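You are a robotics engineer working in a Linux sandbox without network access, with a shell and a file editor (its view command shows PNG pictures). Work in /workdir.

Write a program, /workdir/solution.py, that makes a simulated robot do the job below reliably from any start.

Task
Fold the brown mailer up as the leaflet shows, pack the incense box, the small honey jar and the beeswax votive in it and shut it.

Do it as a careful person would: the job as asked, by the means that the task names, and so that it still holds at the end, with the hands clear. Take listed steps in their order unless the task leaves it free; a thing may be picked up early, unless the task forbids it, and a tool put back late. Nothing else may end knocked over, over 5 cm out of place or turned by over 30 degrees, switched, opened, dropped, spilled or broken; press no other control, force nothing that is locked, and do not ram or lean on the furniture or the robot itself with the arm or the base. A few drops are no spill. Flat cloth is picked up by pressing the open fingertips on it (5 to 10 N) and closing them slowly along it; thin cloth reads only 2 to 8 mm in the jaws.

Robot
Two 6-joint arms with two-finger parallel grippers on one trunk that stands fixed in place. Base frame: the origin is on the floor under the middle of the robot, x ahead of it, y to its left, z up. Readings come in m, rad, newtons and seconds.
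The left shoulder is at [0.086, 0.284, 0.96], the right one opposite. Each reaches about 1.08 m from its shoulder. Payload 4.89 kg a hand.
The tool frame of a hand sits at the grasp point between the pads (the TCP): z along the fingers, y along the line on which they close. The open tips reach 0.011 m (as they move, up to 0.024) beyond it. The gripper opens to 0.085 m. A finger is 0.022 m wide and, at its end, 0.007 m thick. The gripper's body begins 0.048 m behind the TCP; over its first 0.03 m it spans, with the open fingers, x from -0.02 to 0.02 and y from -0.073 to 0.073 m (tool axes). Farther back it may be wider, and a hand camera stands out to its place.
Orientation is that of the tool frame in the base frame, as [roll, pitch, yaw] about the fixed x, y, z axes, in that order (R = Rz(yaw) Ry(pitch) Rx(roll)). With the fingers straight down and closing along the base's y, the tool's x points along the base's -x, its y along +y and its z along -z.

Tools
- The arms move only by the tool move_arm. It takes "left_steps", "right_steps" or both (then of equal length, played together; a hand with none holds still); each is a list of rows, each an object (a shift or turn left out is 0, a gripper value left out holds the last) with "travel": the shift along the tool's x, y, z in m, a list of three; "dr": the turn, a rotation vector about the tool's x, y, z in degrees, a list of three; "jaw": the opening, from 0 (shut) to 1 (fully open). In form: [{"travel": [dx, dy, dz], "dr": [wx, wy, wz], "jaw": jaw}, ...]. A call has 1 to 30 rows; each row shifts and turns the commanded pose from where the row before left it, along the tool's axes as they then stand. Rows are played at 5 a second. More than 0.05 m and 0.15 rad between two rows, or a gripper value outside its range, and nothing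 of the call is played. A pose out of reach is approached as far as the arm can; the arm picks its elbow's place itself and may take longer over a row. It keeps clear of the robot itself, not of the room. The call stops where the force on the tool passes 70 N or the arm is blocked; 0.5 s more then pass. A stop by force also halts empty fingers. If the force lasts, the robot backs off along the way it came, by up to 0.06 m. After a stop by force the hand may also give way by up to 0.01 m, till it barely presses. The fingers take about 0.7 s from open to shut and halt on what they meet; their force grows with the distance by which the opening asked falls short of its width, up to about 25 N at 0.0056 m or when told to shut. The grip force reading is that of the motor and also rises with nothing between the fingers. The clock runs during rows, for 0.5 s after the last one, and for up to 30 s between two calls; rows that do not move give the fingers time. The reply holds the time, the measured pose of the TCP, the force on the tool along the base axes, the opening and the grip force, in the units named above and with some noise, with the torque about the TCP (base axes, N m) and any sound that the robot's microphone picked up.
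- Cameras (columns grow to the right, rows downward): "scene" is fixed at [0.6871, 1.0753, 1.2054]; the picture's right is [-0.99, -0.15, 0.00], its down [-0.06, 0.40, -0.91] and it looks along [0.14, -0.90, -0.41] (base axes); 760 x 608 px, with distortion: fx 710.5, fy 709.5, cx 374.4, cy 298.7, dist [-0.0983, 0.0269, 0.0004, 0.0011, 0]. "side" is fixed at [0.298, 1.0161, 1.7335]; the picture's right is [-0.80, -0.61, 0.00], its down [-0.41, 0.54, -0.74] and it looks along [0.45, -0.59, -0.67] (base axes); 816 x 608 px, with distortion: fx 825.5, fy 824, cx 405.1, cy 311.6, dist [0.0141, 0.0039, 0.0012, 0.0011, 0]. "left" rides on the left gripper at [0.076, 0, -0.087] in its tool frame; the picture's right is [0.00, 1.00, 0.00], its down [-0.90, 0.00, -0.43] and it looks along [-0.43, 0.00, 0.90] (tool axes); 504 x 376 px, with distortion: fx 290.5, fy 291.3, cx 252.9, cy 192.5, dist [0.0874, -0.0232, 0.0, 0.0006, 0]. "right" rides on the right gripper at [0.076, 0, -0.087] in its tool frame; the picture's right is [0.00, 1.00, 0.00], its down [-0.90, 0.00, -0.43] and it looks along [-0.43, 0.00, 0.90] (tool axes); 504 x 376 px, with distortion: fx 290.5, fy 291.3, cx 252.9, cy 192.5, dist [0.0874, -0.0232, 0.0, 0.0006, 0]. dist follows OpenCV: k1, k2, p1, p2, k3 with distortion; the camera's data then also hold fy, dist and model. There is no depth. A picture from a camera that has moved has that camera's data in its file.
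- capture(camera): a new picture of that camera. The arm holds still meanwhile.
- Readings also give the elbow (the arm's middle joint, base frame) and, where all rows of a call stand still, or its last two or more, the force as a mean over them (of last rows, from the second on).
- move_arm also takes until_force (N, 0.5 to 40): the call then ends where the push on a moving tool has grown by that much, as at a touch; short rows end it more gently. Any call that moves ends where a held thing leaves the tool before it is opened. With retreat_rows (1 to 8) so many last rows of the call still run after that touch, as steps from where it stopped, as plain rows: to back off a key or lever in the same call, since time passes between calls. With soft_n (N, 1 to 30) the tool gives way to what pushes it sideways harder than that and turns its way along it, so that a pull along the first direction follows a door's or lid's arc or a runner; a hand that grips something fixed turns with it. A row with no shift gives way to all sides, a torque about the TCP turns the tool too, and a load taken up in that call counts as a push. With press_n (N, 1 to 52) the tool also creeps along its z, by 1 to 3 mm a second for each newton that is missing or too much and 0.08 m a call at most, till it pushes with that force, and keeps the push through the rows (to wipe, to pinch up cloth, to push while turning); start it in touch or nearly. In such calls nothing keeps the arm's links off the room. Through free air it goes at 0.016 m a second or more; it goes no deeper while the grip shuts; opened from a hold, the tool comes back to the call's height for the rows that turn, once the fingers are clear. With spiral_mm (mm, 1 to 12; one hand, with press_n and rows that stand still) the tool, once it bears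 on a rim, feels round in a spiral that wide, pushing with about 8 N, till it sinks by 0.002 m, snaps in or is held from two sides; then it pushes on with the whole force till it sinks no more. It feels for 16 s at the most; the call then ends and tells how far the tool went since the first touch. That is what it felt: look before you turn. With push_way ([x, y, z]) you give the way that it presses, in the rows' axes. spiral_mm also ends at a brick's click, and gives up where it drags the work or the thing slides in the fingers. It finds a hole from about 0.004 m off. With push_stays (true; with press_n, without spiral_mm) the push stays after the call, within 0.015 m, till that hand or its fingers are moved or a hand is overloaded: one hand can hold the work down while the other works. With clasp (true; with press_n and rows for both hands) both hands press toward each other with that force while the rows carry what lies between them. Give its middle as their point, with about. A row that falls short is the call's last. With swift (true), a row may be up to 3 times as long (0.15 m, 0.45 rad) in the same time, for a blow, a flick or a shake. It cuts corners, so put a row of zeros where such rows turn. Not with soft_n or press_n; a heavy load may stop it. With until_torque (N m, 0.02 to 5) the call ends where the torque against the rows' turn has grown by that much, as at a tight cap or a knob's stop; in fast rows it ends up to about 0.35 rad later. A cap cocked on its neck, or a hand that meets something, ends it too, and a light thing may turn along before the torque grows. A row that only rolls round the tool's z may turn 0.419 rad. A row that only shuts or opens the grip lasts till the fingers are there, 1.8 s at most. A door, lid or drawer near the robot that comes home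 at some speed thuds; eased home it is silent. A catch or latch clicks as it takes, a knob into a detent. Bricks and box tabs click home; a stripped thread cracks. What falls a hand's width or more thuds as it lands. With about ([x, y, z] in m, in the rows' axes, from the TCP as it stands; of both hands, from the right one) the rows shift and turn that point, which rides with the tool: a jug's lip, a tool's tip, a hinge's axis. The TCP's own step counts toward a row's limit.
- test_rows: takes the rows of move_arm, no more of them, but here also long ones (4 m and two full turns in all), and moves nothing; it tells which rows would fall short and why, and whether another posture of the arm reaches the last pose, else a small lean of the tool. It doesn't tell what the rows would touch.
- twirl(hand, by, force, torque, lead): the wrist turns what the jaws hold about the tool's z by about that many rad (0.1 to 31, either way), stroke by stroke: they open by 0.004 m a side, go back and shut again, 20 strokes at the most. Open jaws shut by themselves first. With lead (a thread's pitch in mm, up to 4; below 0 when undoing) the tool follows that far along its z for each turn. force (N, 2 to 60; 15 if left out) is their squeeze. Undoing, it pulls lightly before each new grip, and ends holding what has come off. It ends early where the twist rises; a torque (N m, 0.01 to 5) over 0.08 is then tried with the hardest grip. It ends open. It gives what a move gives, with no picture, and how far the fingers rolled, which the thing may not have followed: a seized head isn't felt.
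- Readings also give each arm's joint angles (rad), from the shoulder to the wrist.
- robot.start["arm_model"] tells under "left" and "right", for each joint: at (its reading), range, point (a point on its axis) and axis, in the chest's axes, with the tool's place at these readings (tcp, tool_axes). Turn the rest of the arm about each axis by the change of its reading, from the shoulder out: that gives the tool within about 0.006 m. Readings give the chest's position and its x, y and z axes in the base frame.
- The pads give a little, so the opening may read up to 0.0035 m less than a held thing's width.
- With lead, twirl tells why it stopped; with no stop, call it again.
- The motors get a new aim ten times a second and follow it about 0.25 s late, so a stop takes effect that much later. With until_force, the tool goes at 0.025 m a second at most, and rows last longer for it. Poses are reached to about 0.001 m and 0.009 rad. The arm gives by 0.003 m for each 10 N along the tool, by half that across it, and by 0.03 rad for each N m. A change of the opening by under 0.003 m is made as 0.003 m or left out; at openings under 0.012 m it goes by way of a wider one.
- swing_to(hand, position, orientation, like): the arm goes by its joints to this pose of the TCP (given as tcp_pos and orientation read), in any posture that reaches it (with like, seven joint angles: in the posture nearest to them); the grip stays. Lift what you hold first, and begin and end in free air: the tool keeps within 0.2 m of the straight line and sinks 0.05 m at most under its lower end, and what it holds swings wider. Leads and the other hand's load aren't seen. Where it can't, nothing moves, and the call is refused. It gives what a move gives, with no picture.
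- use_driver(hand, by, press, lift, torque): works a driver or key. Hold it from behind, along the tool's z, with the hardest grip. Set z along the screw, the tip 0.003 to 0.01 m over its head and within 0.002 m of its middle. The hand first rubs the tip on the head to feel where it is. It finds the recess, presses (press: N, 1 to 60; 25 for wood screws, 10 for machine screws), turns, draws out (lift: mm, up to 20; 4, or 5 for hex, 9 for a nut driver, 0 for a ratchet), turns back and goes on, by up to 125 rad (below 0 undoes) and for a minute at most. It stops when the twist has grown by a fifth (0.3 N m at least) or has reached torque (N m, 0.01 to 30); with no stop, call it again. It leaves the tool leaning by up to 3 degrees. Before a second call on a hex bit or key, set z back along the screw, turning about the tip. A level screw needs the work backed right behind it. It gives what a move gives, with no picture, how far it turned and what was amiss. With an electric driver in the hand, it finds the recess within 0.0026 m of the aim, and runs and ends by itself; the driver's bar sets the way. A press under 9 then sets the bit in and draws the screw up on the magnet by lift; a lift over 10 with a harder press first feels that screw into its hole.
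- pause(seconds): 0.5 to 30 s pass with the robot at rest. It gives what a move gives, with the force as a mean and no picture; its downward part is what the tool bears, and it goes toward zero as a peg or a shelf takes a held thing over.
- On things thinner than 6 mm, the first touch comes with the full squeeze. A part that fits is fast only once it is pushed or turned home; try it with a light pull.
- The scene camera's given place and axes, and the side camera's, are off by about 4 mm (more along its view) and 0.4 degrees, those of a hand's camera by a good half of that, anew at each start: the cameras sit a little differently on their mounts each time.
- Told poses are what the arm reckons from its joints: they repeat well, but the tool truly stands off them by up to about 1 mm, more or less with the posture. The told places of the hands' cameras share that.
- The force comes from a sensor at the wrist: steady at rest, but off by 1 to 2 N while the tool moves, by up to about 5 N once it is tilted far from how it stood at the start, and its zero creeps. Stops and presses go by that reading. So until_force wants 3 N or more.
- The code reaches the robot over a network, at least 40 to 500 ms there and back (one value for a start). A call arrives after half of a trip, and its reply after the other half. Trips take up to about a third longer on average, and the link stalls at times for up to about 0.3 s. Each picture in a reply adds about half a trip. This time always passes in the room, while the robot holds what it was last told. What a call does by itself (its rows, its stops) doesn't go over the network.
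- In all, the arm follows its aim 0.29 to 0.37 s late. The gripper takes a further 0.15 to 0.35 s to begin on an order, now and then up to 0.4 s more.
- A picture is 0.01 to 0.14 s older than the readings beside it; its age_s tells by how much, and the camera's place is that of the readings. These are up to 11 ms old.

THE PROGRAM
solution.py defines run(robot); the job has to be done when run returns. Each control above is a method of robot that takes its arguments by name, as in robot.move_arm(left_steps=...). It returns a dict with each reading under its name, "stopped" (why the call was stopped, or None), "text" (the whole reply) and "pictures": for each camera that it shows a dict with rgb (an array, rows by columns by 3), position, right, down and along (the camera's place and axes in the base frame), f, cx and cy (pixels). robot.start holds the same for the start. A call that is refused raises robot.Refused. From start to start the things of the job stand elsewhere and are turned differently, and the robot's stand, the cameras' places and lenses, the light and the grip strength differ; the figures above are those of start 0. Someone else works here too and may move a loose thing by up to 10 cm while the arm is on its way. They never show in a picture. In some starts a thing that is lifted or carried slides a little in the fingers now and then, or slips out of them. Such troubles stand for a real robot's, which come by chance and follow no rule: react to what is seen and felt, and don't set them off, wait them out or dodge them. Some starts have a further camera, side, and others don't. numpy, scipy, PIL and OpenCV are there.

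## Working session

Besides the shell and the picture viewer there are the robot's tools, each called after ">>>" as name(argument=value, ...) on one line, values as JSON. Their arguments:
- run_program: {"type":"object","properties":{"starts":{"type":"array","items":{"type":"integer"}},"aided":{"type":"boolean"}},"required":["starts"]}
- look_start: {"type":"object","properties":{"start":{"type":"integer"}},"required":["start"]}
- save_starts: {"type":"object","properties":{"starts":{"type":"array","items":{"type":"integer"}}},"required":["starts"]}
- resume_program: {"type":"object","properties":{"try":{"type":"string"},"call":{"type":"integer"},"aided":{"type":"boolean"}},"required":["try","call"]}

Start 0 reads:
clock: 0.0
left_tcp_pos: [0.5215, 0.3717, 1.01]
left_orientation: [3.141, 0.0, -3.142]
left_contact_force: [0.0, 0.0, 0.0]
left_torque: [0.0, 0.0, 0.0]
left_finger_gap: 0.0852
left_gripper_force: 0.2
left_joint angles: [-0.188, -0.059, 0.0, 1.974, 1.915, 1.571, -0.19]
left_elbow: [0.0371, 0.4081, 1.3842]
right_tcp_pos: [0.5565, -0.0665, 1.0783]
right_orientation: [3.14, 0.0, 3.14]
right_contact_force: [0.0, 0.0, 0.0]
right_torque: [0.0, 0.0, 0.0]
right_finger_gap: 0.0852
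right_gripper_force: 0.0
right_joint angles: [0.396, 0.251, 0.0, 1.45, 1.702, 1.569, 0.398]
right_elbow: [0.1548, -0.3729, 1.3719]
chest position: [0.0001, -0.0001, 0.9599]
chest axes: [[1.0, -0.0002, 0.0], [0.0002, 1.0, 0.0], [0.0, 0.0, 1.0]]
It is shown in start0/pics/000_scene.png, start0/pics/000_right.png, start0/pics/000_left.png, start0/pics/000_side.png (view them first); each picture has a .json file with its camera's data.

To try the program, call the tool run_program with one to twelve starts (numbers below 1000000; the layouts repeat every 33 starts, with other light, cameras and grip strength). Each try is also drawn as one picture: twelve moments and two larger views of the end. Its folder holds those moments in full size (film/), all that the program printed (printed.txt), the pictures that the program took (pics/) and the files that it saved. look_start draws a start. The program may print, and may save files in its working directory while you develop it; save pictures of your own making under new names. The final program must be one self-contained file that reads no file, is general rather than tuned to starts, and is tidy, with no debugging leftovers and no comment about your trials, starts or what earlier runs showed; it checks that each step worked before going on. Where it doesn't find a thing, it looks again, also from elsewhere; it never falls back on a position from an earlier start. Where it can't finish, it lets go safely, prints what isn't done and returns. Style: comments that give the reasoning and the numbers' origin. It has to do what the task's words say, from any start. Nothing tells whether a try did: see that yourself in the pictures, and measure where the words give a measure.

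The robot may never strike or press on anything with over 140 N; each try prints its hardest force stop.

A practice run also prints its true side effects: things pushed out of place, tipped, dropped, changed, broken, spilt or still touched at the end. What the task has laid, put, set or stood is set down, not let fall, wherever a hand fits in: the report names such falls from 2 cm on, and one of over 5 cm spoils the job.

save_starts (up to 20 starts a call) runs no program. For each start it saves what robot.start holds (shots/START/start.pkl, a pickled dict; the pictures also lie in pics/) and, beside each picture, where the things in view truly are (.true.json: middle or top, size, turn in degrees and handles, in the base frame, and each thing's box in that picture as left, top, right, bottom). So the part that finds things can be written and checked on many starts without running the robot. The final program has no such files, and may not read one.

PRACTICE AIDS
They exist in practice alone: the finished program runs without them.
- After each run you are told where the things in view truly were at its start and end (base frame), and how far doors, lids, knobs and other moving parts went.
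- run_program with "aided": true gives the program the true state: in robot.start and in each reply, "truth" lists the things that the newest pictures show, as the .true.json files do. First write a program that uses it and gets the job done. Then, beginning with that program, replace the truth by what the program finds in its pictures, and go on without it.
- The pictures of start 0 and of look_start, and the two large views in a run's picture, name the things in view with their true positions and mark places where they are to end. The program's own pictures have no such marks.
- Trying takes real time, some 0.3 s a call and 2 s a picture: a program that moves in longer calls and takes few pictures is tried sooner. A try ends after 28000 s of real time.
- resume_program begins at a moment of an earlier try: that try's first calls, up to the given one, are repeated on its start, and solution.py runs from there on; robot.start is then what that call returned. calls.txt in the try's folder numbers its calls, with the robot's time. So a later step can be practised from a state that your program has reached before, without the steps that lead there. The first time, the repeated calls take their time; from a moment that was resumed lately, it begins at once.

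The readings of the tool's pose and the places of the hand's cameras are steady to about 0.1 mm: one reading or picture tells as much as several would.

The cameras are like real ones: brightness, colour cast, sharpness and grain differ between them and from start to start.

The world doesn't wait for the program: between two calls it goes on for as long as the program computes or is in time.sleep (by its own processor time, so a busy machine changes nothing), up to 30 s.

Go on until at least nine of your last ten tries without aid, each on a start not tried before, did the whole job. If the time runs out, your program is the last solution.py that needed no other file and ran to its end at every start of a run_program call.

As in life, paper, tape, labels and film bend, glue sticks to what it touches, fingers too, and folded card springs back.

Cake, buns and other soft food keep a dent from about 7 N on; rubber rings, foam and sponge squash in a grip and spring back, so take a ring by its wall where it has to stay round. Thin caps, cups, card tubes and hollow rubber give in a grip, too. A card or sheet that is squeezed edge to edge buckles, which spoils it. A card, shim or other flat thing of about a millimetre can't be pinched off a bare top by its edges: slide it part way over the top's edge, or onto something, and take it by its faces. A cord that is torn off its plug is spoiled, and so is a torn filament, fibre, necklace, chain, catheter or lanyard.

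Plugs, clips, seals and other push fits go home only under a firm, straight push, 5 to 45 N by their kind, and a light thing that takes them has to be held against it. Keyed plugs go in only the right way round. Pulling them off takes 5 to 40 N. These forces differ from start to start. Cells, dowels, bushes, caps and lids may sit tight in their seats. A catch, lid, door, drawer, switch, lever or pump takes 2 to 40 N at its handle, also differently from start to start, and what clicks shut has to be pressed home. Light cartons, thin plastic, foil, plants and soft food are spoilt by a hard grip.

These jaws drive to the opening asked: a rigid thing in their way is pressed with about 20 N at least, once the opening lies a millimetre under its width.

```bash
cd /workdir && ls -laR . | head -50 && for f in start0/pics/*.json; do echo $f; cat $f; echo; done; nproc; free -g; python3 -c "import numpy, scipy, cv2, PIL, sys; print(sys.version, numpy.__version__, scipy.__version__, cv2.__version__, PIL.__version__)"; pip list 2>/dev/null
```

```text
.:
total 16
drwxr-xr-x  4 agent agent 4096 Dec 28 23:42 .
drwxr-xr-x 22 root  root  4096 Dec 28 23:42 ..
drwxr-xr-x  2 agent agent 4096 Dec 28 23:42 pics
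drwxr-xr-x  3 agent agent 4096 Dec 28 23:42 start0

./pics:
total 8
drwxr-xr-x 2 agent agent 4096 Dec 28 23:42 .
drwxr-xr-x 4 agent agent 4096 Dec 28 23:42 ..

./start0:
total 12
drwxr-xr-x 3 agent agent 4096 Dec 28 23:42 .
drwxr-xr-x 4 agent agent 4096 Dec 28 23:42 ..
drwxr-xr-x 2 agent agent 4096 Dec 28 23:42 pics

./start0/pics:
total 1888
drwxr-xr-x 2 agent agent   4096 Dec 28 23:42 .
drwxr-xr-x 3 agent agent   4096 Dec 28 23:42 ..
-rw-r--r-- 1 agent agent    271 Jan  1  1970 000_left.json
-rw-r--r-- 1 agent agent 267709 Jan  1  1970 000_left.png
-rw-r--r-- 1 agent agent    268 Jan  1  1970 000_right.json
-rw-r--r-- 1 agent agent 246830 Jan  1  1970 000_right.png
-rw-r--r-- 1 agent agent    274 Jan  1  1970 000_scene.json
-rw-r--r-- 1 agent agent 638014 Jan  1  1970 000_scene.png
-rw-r--r-- 1 agent agent    275 Jan  1  1970 000_side.json
-rw-r--r-- 1 agent agent 745928 Jan  1  1970 000_side.png
start0/pics/000_left.json
{"position": [0.4463, 0.3721, 1.0979], "right": [0.0027, 1.0, 0.0001], "down": [0.9031, -0.0025, 0.4294], "along": [0.4294, -0.0009, -0.9031], "f": 290.5, "cx": 252.9, "cy": 192.5, "fy": 291.3, "dist": [0.0874, -0.0232, 0.0, 0.0006, 0], "model": "radial", "age_s": 0.033}
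start0/pics/000_right.json
{"position": [0.482, -0.0667, 1.166], "right": [0.003, 1.0, 0.0022], "down": [0.9031, -0.0036, 0.4295], "along": [0.4295, 0.0008, -0.9031], "f": 290.5, "cx": 252.9, "cy": 192.5, "fy": 291.3, "dist": [0.0874, -0.0232, 0.0, 0.0006, 0], "model": "radial", "age_s": 0.047}
start0/pics/000_scene.json
{"position": [0.6871, 1.0753, 1.2054], "right": [-0.9889, -0.1489, 0.0], "down": [-0.0607, 0.403, -0.9132], "along": [0.136, -0.903, -0.4076], "f": 710.5, "cx": 374.4, "cy": 298.7, "fy": 709.5, "dist": [-0.0983, 0.0269, 0.0004, 0.0011, 0], "model": "radial", "age_s": 0.039}
start0/pics/000_side.json
{"position": [0.298, 1.0161, 1.7335], "right": [-0.7959, -0.6054, 0.0], "down": [-0.4073, 0.5355, -0.7398], "along": [0.4479, -0.5889, -0.6728], "f": 825.5, "cx": 405.1, "cy": 311.6, "fy": 824.0, "dist": [0.0141, 0.0039, 0.0012, 0.0011, 0], "model": "radial", "age_s": 0.031}
2
               total        used        free      shared  buff/cache   available
Mem:               3           0           3           0           0           3
Swap:              0           0           0
3.13.15 (main, Aug  5 2026, 12:25:43) [GCC 15.3.0] 2.3.5 1.16.1 4.12.0 12.3.0
```

View /workdir/start0/pics/000_scene.png

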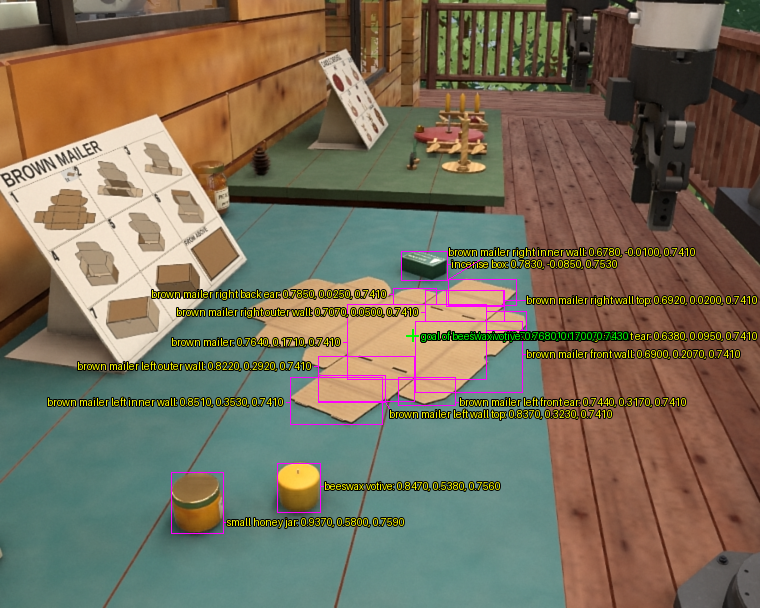

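View /workdir/start0/pics/000_right.png

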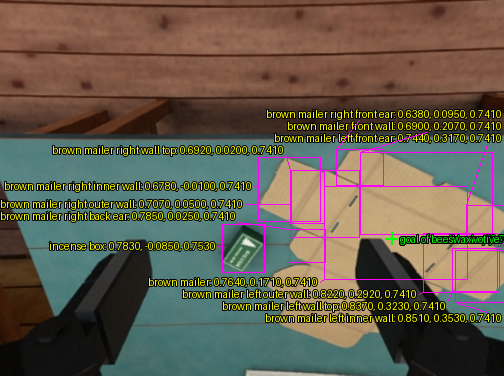

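View /workdir/start0/pics/000_left.png

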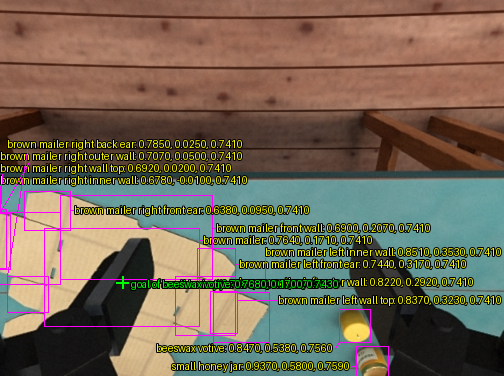

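View /workdir/start0/pics/000_side.png

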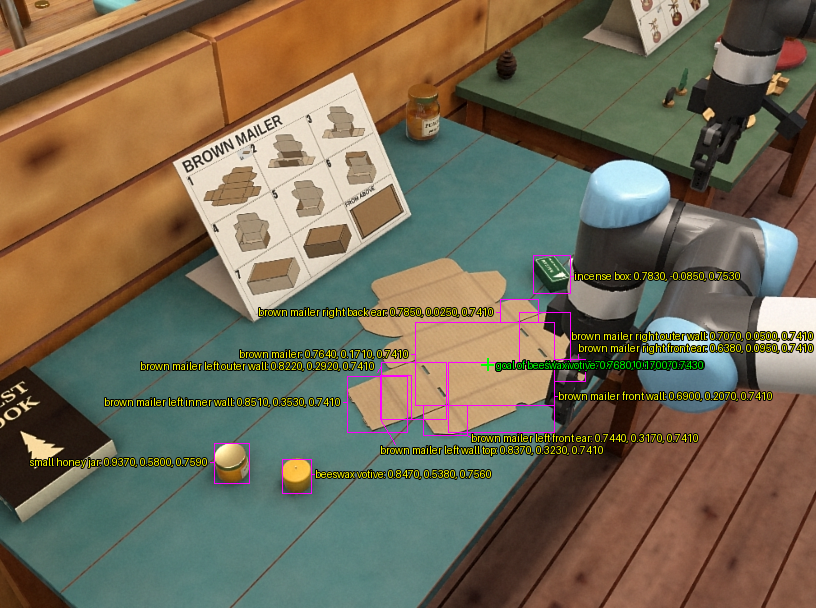

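>>> save_starts(starts=[0,1,2,3,4,5,6,7,8,9,10,11,12,13,14,15,16,17,18,19])

```text
shots/0: start.pkl, pics/000_scene.true.json, pics/000_right.true.json, pics/000_left.true.json, pics/000_side.true.json
shots/1: start.pkl, pics/000_scene.true.json, pics/000_right.true.json, pics/000_left.true.json, pics/000_side.true.json
shots/2: start.pkl, pics/000_scene.true.json, pics/000_right.true.json, pics/000_left.true.json, pics/000_side.true.json
shots/3: start.pkl, pics/000_scene.true.json, pics/000_right.true.json, pics/000_left.true.json, pics/000_side.true.json
shots/4: start.pkl, pics/000_scene.true.json, pics/000_right.true.json, pics/000_left.true.json, pics/000_side.true.json
shots/5: start.pkl, pics/000_scene.true.json, pics/000_right.true.json, pics/000_left.true.json, pics/000_side.true.json
shots/6: start.pkl, pics/000_scene.true.json, pics/000_right.true.json, pics/000_left.true.json, pics/000_side.true.json
shots/7: start.pkl, pics/000_scene.true.json, pics/000_right.true.json, pics/000_left.true.json, pics/000_side.true.json
shots/8: start.pkl, pics/000_scene.true.json, pics/000_right.true.json, pics/000_left.true.json, pics/000_side.true.json
shots/9: start.pkl, pics/000_scene.true.json, pics/000_right.true.json, pics/000_left.true.json, pics/000_side.true.json
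shots/10: start.pkl, pics/000_scene.true.json, pics/000_right.true.json, pics/000_left.true.json, pics/000_side.true.json
shots/11: start.pkl, pics/000_scene.true.json, pics/000_right.true.json, pics/000_left.true.json, pics/000_side.true.json
shots/12: start.pkl, pics/000_scene.true.json, pics/000_right.true.json, pics/000_left.true.json, pics/000_side.true.json
shots/13: start.pkl, pics/000_scene.true.json, pics/000_right.true.json, pics/000_left.true.json, pics/000_side.true.json
shots/14: start.pkl, pics/000_scene.true.json, pics/000_right.true.json, pics/000_left.true.json, pics/000_side.true.json
shots/15: start.pkl, pics/000_scene.true.json, pics/000_right.true.json, pics/000_left.true.json, pics/000_side.true.json
shots/16: start.pkl, pics/000_scene.true.json, pics/000_right.true.json, pics/000_left.true.json, pics/000_side.true.json
shots/17: start.pkl, pics/000_scene.true.json, pics/000_right.true.json, pics/000_left.true.json, pics/000_side.true.json
shots/18: start.pkl, pics/000_scene.true.json, pics/000_right.true.json, pics/000_left.true.json, pics/000_side.true.json
shots/19: start.pkl, pics/000_scene.true.json, pics/000_right.true.json, pics/000_left.true.json, pics/000_side.true.json
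```

>>> save_starts(starts=[20,21,22,23,24,25,26,27,28,29,30,31,32])

```text
shots/20: start.pkl, pics/000_scene.true.json, pics/000_right.true.json, pics/000_left.true.json, pics/000_side.true.json
shots/21: start.pkl, pics/000_scene.true.json, pics/000_right.true.json, pics/000_left.true.json, pics/000_side.true.json
shots/22: start.pkl, pics/000_scene.true.json, pics/000_right.true.json, pics/000_left.true.json, pics/000_side.true.json
shots/23: start.pkl, pics/000_scene.true.json, pics/000_right.true.json, pics/000_left.true.json, pics/000_side.true.json
shots/24: start.pkl, pics/000_scene.true.json, pics/000_right.true.json, pics/000_left.true.json, pics/000_side.true.json
shots/25: start.pkl, pics/000_scene.true.json, pics/000_right.true.json, pics/000_left.true.json, pics/000_side.true.json
shots/26: start.pkl, pics/000_scene.true.json, pics/000_right.true.json, pics/000_left.true.json, pics/000_side.true.json
shots/27: start.pkl, pics/000_scene.true.json, pics/000_right.true.json, pics/000_left.true.json, pics/000_side.true.json
shots/28: start.pkl, pics/000_scene.true.json, pics/000_right.true.json, pics/000_left.true.json, pics/000_side.true.json
shots/29: start.pkl, pics/000_scene.true.json, pics/000_right.true.json, pics/000_left.true.json, pics/000_side.true.json
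shots/30: start.pkl, pics/000_scene.true.json, pics/000_right.true.json, pics/000_left.true.json, pics/000_side.true.json
shots/31: start.pkl, pics/000_scene.true.json, pics/000_right.true.json, pics/000_left.true.json, pics/000_side.true.json
shots/32: start.pkl, pics/000_scene.true.json, pics/000_right.true.json, pics/000_left.true.json, pics/000_side.true.json
```

```bash
cd /workdir && ls shots/0/pics; cat shots/0/pics/000_scene.true.json; echo; cat shots/0/pics/000_right.true.json; python3 -c "
import pickle
d=pickle.load(open('shots/0/start.pkl','rb'))
for k,v in d.items():
    if k=='pictures':
        for c,p in v.items(): print(c,{a:(b.shape if hasattr(b,'shape') else b) for a,b in p.items()})
    else: print(k,':',v)
"
```

```text
000_left.json
000_left.png
000_left.true.json
000_right.json
000_right.png
000_right.true.json
000_scene.json
000_scene.png
000_scene.true.json
000_side.json
000_side.png
000_side.true.json
{"time_s": 0.0, "things": [{"name": "brown mailer", "centre": [0.764, 0.171, 0.741], "size": [0.206, 0.105, 0.003], "yaw": -115.0, "tilt": 0, "foot_top_z": [0.74, 0.743], "box": [347, 304, 486, 379]}, {"name": "incense box", "centre": [0.783, -0.085, 0.753], "size": [0.07, 0.042, 0.026], "yaw": -32.0, "tilt": 0, "foot_top_z": [0.74, 0.766], "box": [401, 251, 447, 280]}, {"name": "brown mailer inside", "top": [0.768, 0.17, 0.743], "size": [0.162, 0.078], "yaw": -115.0}, {"name": "small honey jar", "centre": [0.937, 0.58, 0.759], "size": [0.046, 0.046, 0.038], "yaw": -38.0, "tilt": 0, "foot_top_z": [0.74, 0.778], "box": [171, 472, 223, 533]}, {"name": "beeswax votive", "centre": [0.847, 0.538, 0.756], "size": [0.042, 0.042, 0.033], "yaw": -171.0, "tilt": 0, "foot_top_z": [0.74, 0.773], "box": [277, 463, 320, 512]}, {"name": "brown mailer left front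 ear", "centre": [0.744, 0.317, 0.741], "handles": [[0.755, 0.331, 0.741]], "moves": "turns", "axis": [0.9, -0.43, 0.0], "pivot": [0.732, 0.297, 0.741], "now": -0.0, "shut_open": [90.0, 0.0], "box": [398, 377, 455, 405]}, {"name": "brown mailer front wall", "centre": [0.69, 0.207, 0.741], "moves": "turns", "axis": [0.43, 0.9, 0.0], "pivot": [0.717, 0.194, 0.741], "now": -0.0, "shut_open": [90.0, 0.0], "box": [415, 321, 522, 392]}, {"name": "brown mailer right inner wall", "centre": [0.678, -0.01, 0.741], "handles": [[0.668, -0.03, 0.741]], "moves": "turns", "axis": [-0.9, 0.43, 0.0], "pivot": [0.691, 0.017, 0.741], "now": 0.0, "shut_open": [90.0, 0.0], "box": [448, 279, 516, 305]}, {"name": "brown mailer right wall top", "centre": [0.692, 0.02, 0.741], "moves": "turns", "axis": [-0.9, 0.43, 0.0], "pivot": [0.694, 0.023, 0.741], "now": 0.0, "shut_open": [90.0, 0.0], "box": [446, 290, 503, 306]}, {"name": "brown mailer right front ear", "centre": [0.638, 0.095, 0.741], "handles": [[0.634, 0.078, 0.741]], "moves": "turns", "axis": [-0.9, 0.43, 0.0], "pivot": [0.646, 0.117, 0.741], "now": -0.0, "shut_open": [90.0, 0.0], "box": [486, 311, 526, 330]}, {"name": "brown mailer right outer wall", "centre": [0.707, 0.05, 0.741], "moves": "turns", "axis": [-0.9, 0.43, 0.0], "pivot": [0.72, 0.078, 0.741], "now": -0.0, "shut_open": [90.0, 0.0], "box": [425, 290, 504, 321]}, {"name": "brown mailer left outer wall", "centre": [0.822, 0.292, 0.741], "moves": "turns", "axis": [0.9, -0.43, 0.0], "pivot": [0.809, 0.264, 0.741], "now": -0.0, "shut_open": [90.0, 0.0], "box": [318, 356, 414, 401]}, {"name": "brown mailer left wall top", "centre": [0.837, 0.323, 0.741], "moves": "turns", "axis": [0.9, -0.43, 0.0], "pivot": [0.835, 0.32, 0.741], "now": 0.0, "shut_open": [90.0, 0.0], "box": [318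, 375, 385, 402]}, {"name": "brown mailer right back ear", "centre": [0.785, 0.025, 0.741], "handles": [[0.774, 0.011, 0.741]], "moves": "turns", "axis": [-0.9, 0.43, 0.0], "pivot": [0.797, 0.045, 0.741], "now": 0.0, "shut_open": [90.0, 0.0], "box": [393, 288, 436, 304]}, {"name": "brown mailer left inner wall", "centre": [0.851, 0.353, 0.741], "handles": [[0.86, 0.373, 0.741]], "moves": "turns", "axis": [0.9, -0.43, 0.0], "pivot": [0.838, 0.326, 0.741], "now": 0.0, "shut_open": [90.0, 0.0], "box": [290, 377, 382, 424]}]}
{"time_s": 0.0, "things": [{"name": "brown mailer", "centre": [0.764, 0.171, 0.741], "size": [0.206, 0.105, 0.003], "yaw": -115.0, "tilt": 0, "foot_top_z": [0.74, 0.743], "box": [324, 186, 467, 279]}, {"name": "incense box", "centre": [0.783, -0.085, 0.753], "size": [0.07, 0.042, 0.026], "yaw": -32.0, "tilt": 0, "foot_top_z": [0.74, 0.766], "box": [222, 224, 264, 272]}, {"name": "brown mailer inside", "top": [0.768, 0.17, 0.743], "size": [0.162, 0.078], "yaw": -115.0}, {"name": "small honey jar", "centre": [0.937, 0.58, 0.759], "size": [0.046, 0.046, 0.038], "yaw": -38.0, "tilt": 0, "foot_top_z": [0.74, 0.778]}, {"name": "beeswax votive", "centre": [0.847, 0.538, 0.756], "size": [0.042, 0.042, 0.033], "yaw": -171.0, "tilt": 0, "foot_top_z": [0.74, 0.773]}, {"name": "brown mailer left front ear", "centre": [0.744, 0.317, 0.741], "handles": [[0.755, 0.331, 0.741]], "moves": "turns", "axis": [0.9, -0.43, 0.0], "pivot": [0.732, 0.297, 0.741], "now": -0.0, "shut_open": [90.0, 0.0], "box": [466, 205, 508, 243]}, {"name": "brown mailer front wall", "centre": [0.69, 0.207, 0.741], "moves": "turns", "axis": [0.43, 0.9, 0.0], "pivot": [0.717, 0.194, 0.741], "now": -0.0, "shut_open": [90.0, 0.0], "box": [360, 152, 492, 234]}, {"name": "brown mailer right inner wall",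 "centre": [0.678, -0.01, 0.741], "handles": [[0.668, -0.03, 0.741]], "moves": "turns", "axis": [-0.9, 0.43, 0.0], "pivot": [0.691, 0.017, 0.741], "now": 0.0, "shut_open": [90.0, 0.0], "box": [258, 157, 320, 221]}, {"name": "brown mailer right wall top", "centre": [0.692, 0.02, 0.741], "moves": "turns", "axis": [-0.9, 0.43, 0.0], "pivot": [0.694, 0.023, 0.741], "now": 0.0, "shut_open": [90.0, 0.0], "box": [290, 170, 324, 223]}, {"name": "brown mailer right front ear", "centre": [0.638, 0.095, 0.741], "handles": [[0.634, 0.078, 0.741]], "moves": "turns", "axis": [-0.9, 0.43, 0.0], "pivot": [0.646, 0.117, 0.741], "now": -0.0, "shut_open": [90.0, 0.0], "box": [336, 149, 383, 185]}, {"name": "brown mailer right outer wall", "centre": [0.707, 0.05, 0.741], "moves": "turns", "axis": [-0.9, 0.43, 0.0], "pivot": [0.72, 0.078, 0.741], "now": -0.0, "shut_open": [90.0, 0.0], "box": [291, 170, 359, 237]}, {"name": "brown mailer left outer wall", "centre": [0.822, 0.292, 0.741], "moves": "turns", "axis": [0.9, -0.43, 0.0], "pivot": [0.809, 0.264, 0.741], "now": -0.0, "shut_open": [90.0, 0.0], "box": [423, 233, 497, 292]}, {"name": "brown mailer left wall top", "centre": [0.837, 0.323, 0.741], "moves": "turns", "axis": [0.9, -0.43, 0.0], "pivot": [0.835, 0.32, 0.741], "now": 0.0, "shut_open": [90.0, 0.0], "box": [452, 248, 499, 291]}, {"name": "brown mailer right back ear", "centre": [0.785, 0.025, 0.741], "handles": [[0.774, 0.011, 0.741]], "moves": "turns", "axis": [-0.9, 0.43, 0.0], "pivot": [0.797, 0.045, 0.741], "now": 0.0, "shut_open": [90.0, 0.0], "box": [289, 229, 325, 262]}, {"name": "brown mailer left inner wall", "centre": [0.851, 0.353, 0.741], "handles": [[0.86, 0.373, 0.741]], "moves": "turns", "axis": [0.9, -0.43, 0.0], "pivot": [0.838, 0.326, 0.741], "now": 0.0, "shut_open":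 [90.0, 0.0], "box": [455, 250, 518, 302]}]}stopped : None
text : clock: 0.0
left_tcp_pos: [0.5215, 0.3717, 1.01]
left_orientation: [3.141, 0.0, -3.142]
left_contact_force: [0.0, 0.0, 0.0]
left_torque: [0.0, 0.0, 0.0]
left_finger_gap: 0.0852
left_gripper_force: 0.2
left_joint angles: [-0.188, -0.059, 0.0, 1.974, 1.915, 1.571, -0.19]
left_elbow: [0.0371, 0.4081, 1.3842]
right_tcp_pos: [0.5565, -0.0665, 1.0783]
right_orientation: [3.14, 0.0, 3.14]
right_contact_force: [0.0, 0.0, 0.0]
right_torque: [0.0, 0.0, 0.0]
right_finger_gap: 0.0852
right_gripper_force: 0.0
right_joint angles: [0.396, 0.251, 0.0, 1.45, 1.702, 1.569, 0.398]
right_elbow: [0.1548, -0.3729, 1.3719]
chest position: [0.0001, -0.0001, 0.9599]
chest axes: [[1.0, -0.0002, 0.0], [0.0002, 1.0, 0.0], [0.0, 0.0, 1.0]]
clock : 0.0
left_tcp_pos : [0.5215, 0.3717, 1.01]
left_orientation : [3.141, 0.0, -3.142]
left_contact_force : [0.0, 0.0, 0.0]
left_torque : [0.0, 0.0, 0.0]
left_finger_gap : 0.0852
left_gripper_force : 0.2
left_joint angles : [-0.188, -0.059, 0.0, 1.974, 1.915, 1.571, -0.19]
left_elbow : [0.0371, 0.4081, 1.3842]
right_tcp_pos : [0.5565, -0.0665, 1.0783]
right_orientation : [3.14, 0.0, 3.14]
right_contact_force : [0.0, 0.0, 0.0]
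right_torque : [0.0, 0.0, 0.0]
right_finger_gap : 0.0852
right_gripper_force : 0.0
right_joint angles : [0.396, 0.251, 0.0, 1.45, 1.702, 1.569, 0.398]
right_elbow : [0.1548, -0.3729, 1.3719]
chest position : [0.0001, -0.0001, 0.9599]
chest axes : [[1.0, -0.0002, 0.0], [0.0002, 1.0, 0.0], [0.0, 0.0, 1.0]]
scene {'position': (3,), 'right': (3,), 'down': (3,), 'along': (3,), 'f': 710.5, 'cx': 374.4, 'cy': 298.7, 'fy': 709.5, 'dist': (5,), 'model': 'radial', 'age_s': 0.039, 'rgb': (608, 760, 3)}
right {'position': (3,), 'right': (3,), 'down': (3,), 'along': (3,), 'f': 290.5, 'cx': 252.9, 'cy': 192.5, 'fy': 291.3, 'dist': (5,), 'model': 'radial', 'age_s': 0.047, 'rgb': (376, 504, 3)}
left {'position': (3,), 'right': (3,), 'down': (3,), 'along': (3,), 'f': 290.5, 'cx': 252.9, 'cy': 192.5, 'fy': 291.3, 'dist': (5,), 'model': 'radial', 'age_s': 0.033, 'rgb': (376, 504, 3)}
side {'position': (3,), 'right': (3,), 'down': (3,), 'along': (3,), 'f': 825.5, 'cx': 405.1, 'cy': 311.6, 'fy': 824.0, 'dist': (5,), 'model': 'radial', 'age_s': 0.031, 'rgb': (608, 816, 3)}
arm_model : {'left': {'at': [-0.18902, -0.05864, 0.0, 1.97344, 1.91428, 1.57027, -0.18954], 'range': [[-2.96706, 2.96706], [-1.65806, 1.95477], [0.0, 0.0], [0.03491, 2.86234], [-1.15192, 4.76475], [-2.96706, 2.96706], [-3.05433, 3.05433]], 'point': [[0.06, 0.42, 0.0], [0.0859, 0.2845, 0.0], [0.0859, 0.2845, 0.0], [0.0369, 0.4084, 0.4243], [0.3993, 0.4778, 0.2921], [0.4232, 0.353, 0.2921], [0.5214, 0.3718, 0.192]], 'axis': [[0.0, 0.0, -1.0], [-0.1879, 0.9822, 0.0], [0.0, 0.0, 0.0], [-0.1879, 0.9822, 0.0], [0.1879, -0.9822, 0.0], [0.9822, 0.1879, -0.0006], [0.0005, 0.0005, 1.0]], 'slides': [False, False, False, False, False, False, False], 'tcp': [0.5213, 0.3717, 0.05], 'tool_axes': [[-1.0, 0.0006, 0.0005], [0.0006, 1.0, -0.0005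], [-0.0005, -0.0005, -1.0]]}, 'right': {'at': [0.39689, 0.25133, 0.0, 1.45037, 1.70222, 1.56923, 0.39776], 'range': [[-2.96706, 2.96706], [-1.65806, 1.95477], [0.0, 0.0], [0.03491, 2.86234], [-1.15192, 4.76475], [-2.96706, 2.96706], [-3.05433, 3.05433]], 'point': [[0.06, -0.42, 0.0], [0.0067, -0.2927, 0.0], [0.0067, -0.2927, 0.0], [0.1548, -0.3727, 0.4116], [0.5133, -0.2225, 0.3604], [0.4642, -0.1053, 0.3604], [0.5564, -0.0665, 0.2605]], 'axis': [[0.0, 0.0, 1.0], [-0.3865, 0.9223, 0.0], [0.0, 0.0, 0.0], [-0.3865, 0.9223, 0.0], [0.3865, -0.9223, 0.0], [-0.9223, -0.3865, -0.0004], [-0.0002, 0.0015, -1.0]], 'slides': [False, False, False, False, False, False, False], 'tcp': [0.5563, -0.0663, 0.1184], 'tool_axes': [[-1.0, 0.001, 0.0002], [0.001, 1.0, 0.0015], [-0.0002, 0.0015, -1.0]]}}
```

```bash
cd /workdir && mkdir -p tmp && python3 -c "
import cv2,numpy as np
for k,rng in enumerate([range(0,12),range(12,24),range(24,33)]):
    ims=[cv2.resize(cv2.imread(f'shots/{i}/pics/000_scene.png'),(506,405)) for i in rng]
    for i,im in zip(rng,ims): cv2.putText(im,str(i),(5,25),0,0.9,(0,0,255),2)
    while len(ims)%4: ims.append(np.zeros_like(ims[0]))
    cv2.imwrite(f'tmp/m{k}.png',np.vstack([np.hstack(ims[j:j+4]) for j in range(0,len(ims),4)]))
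"
```

```text
(no output)
```

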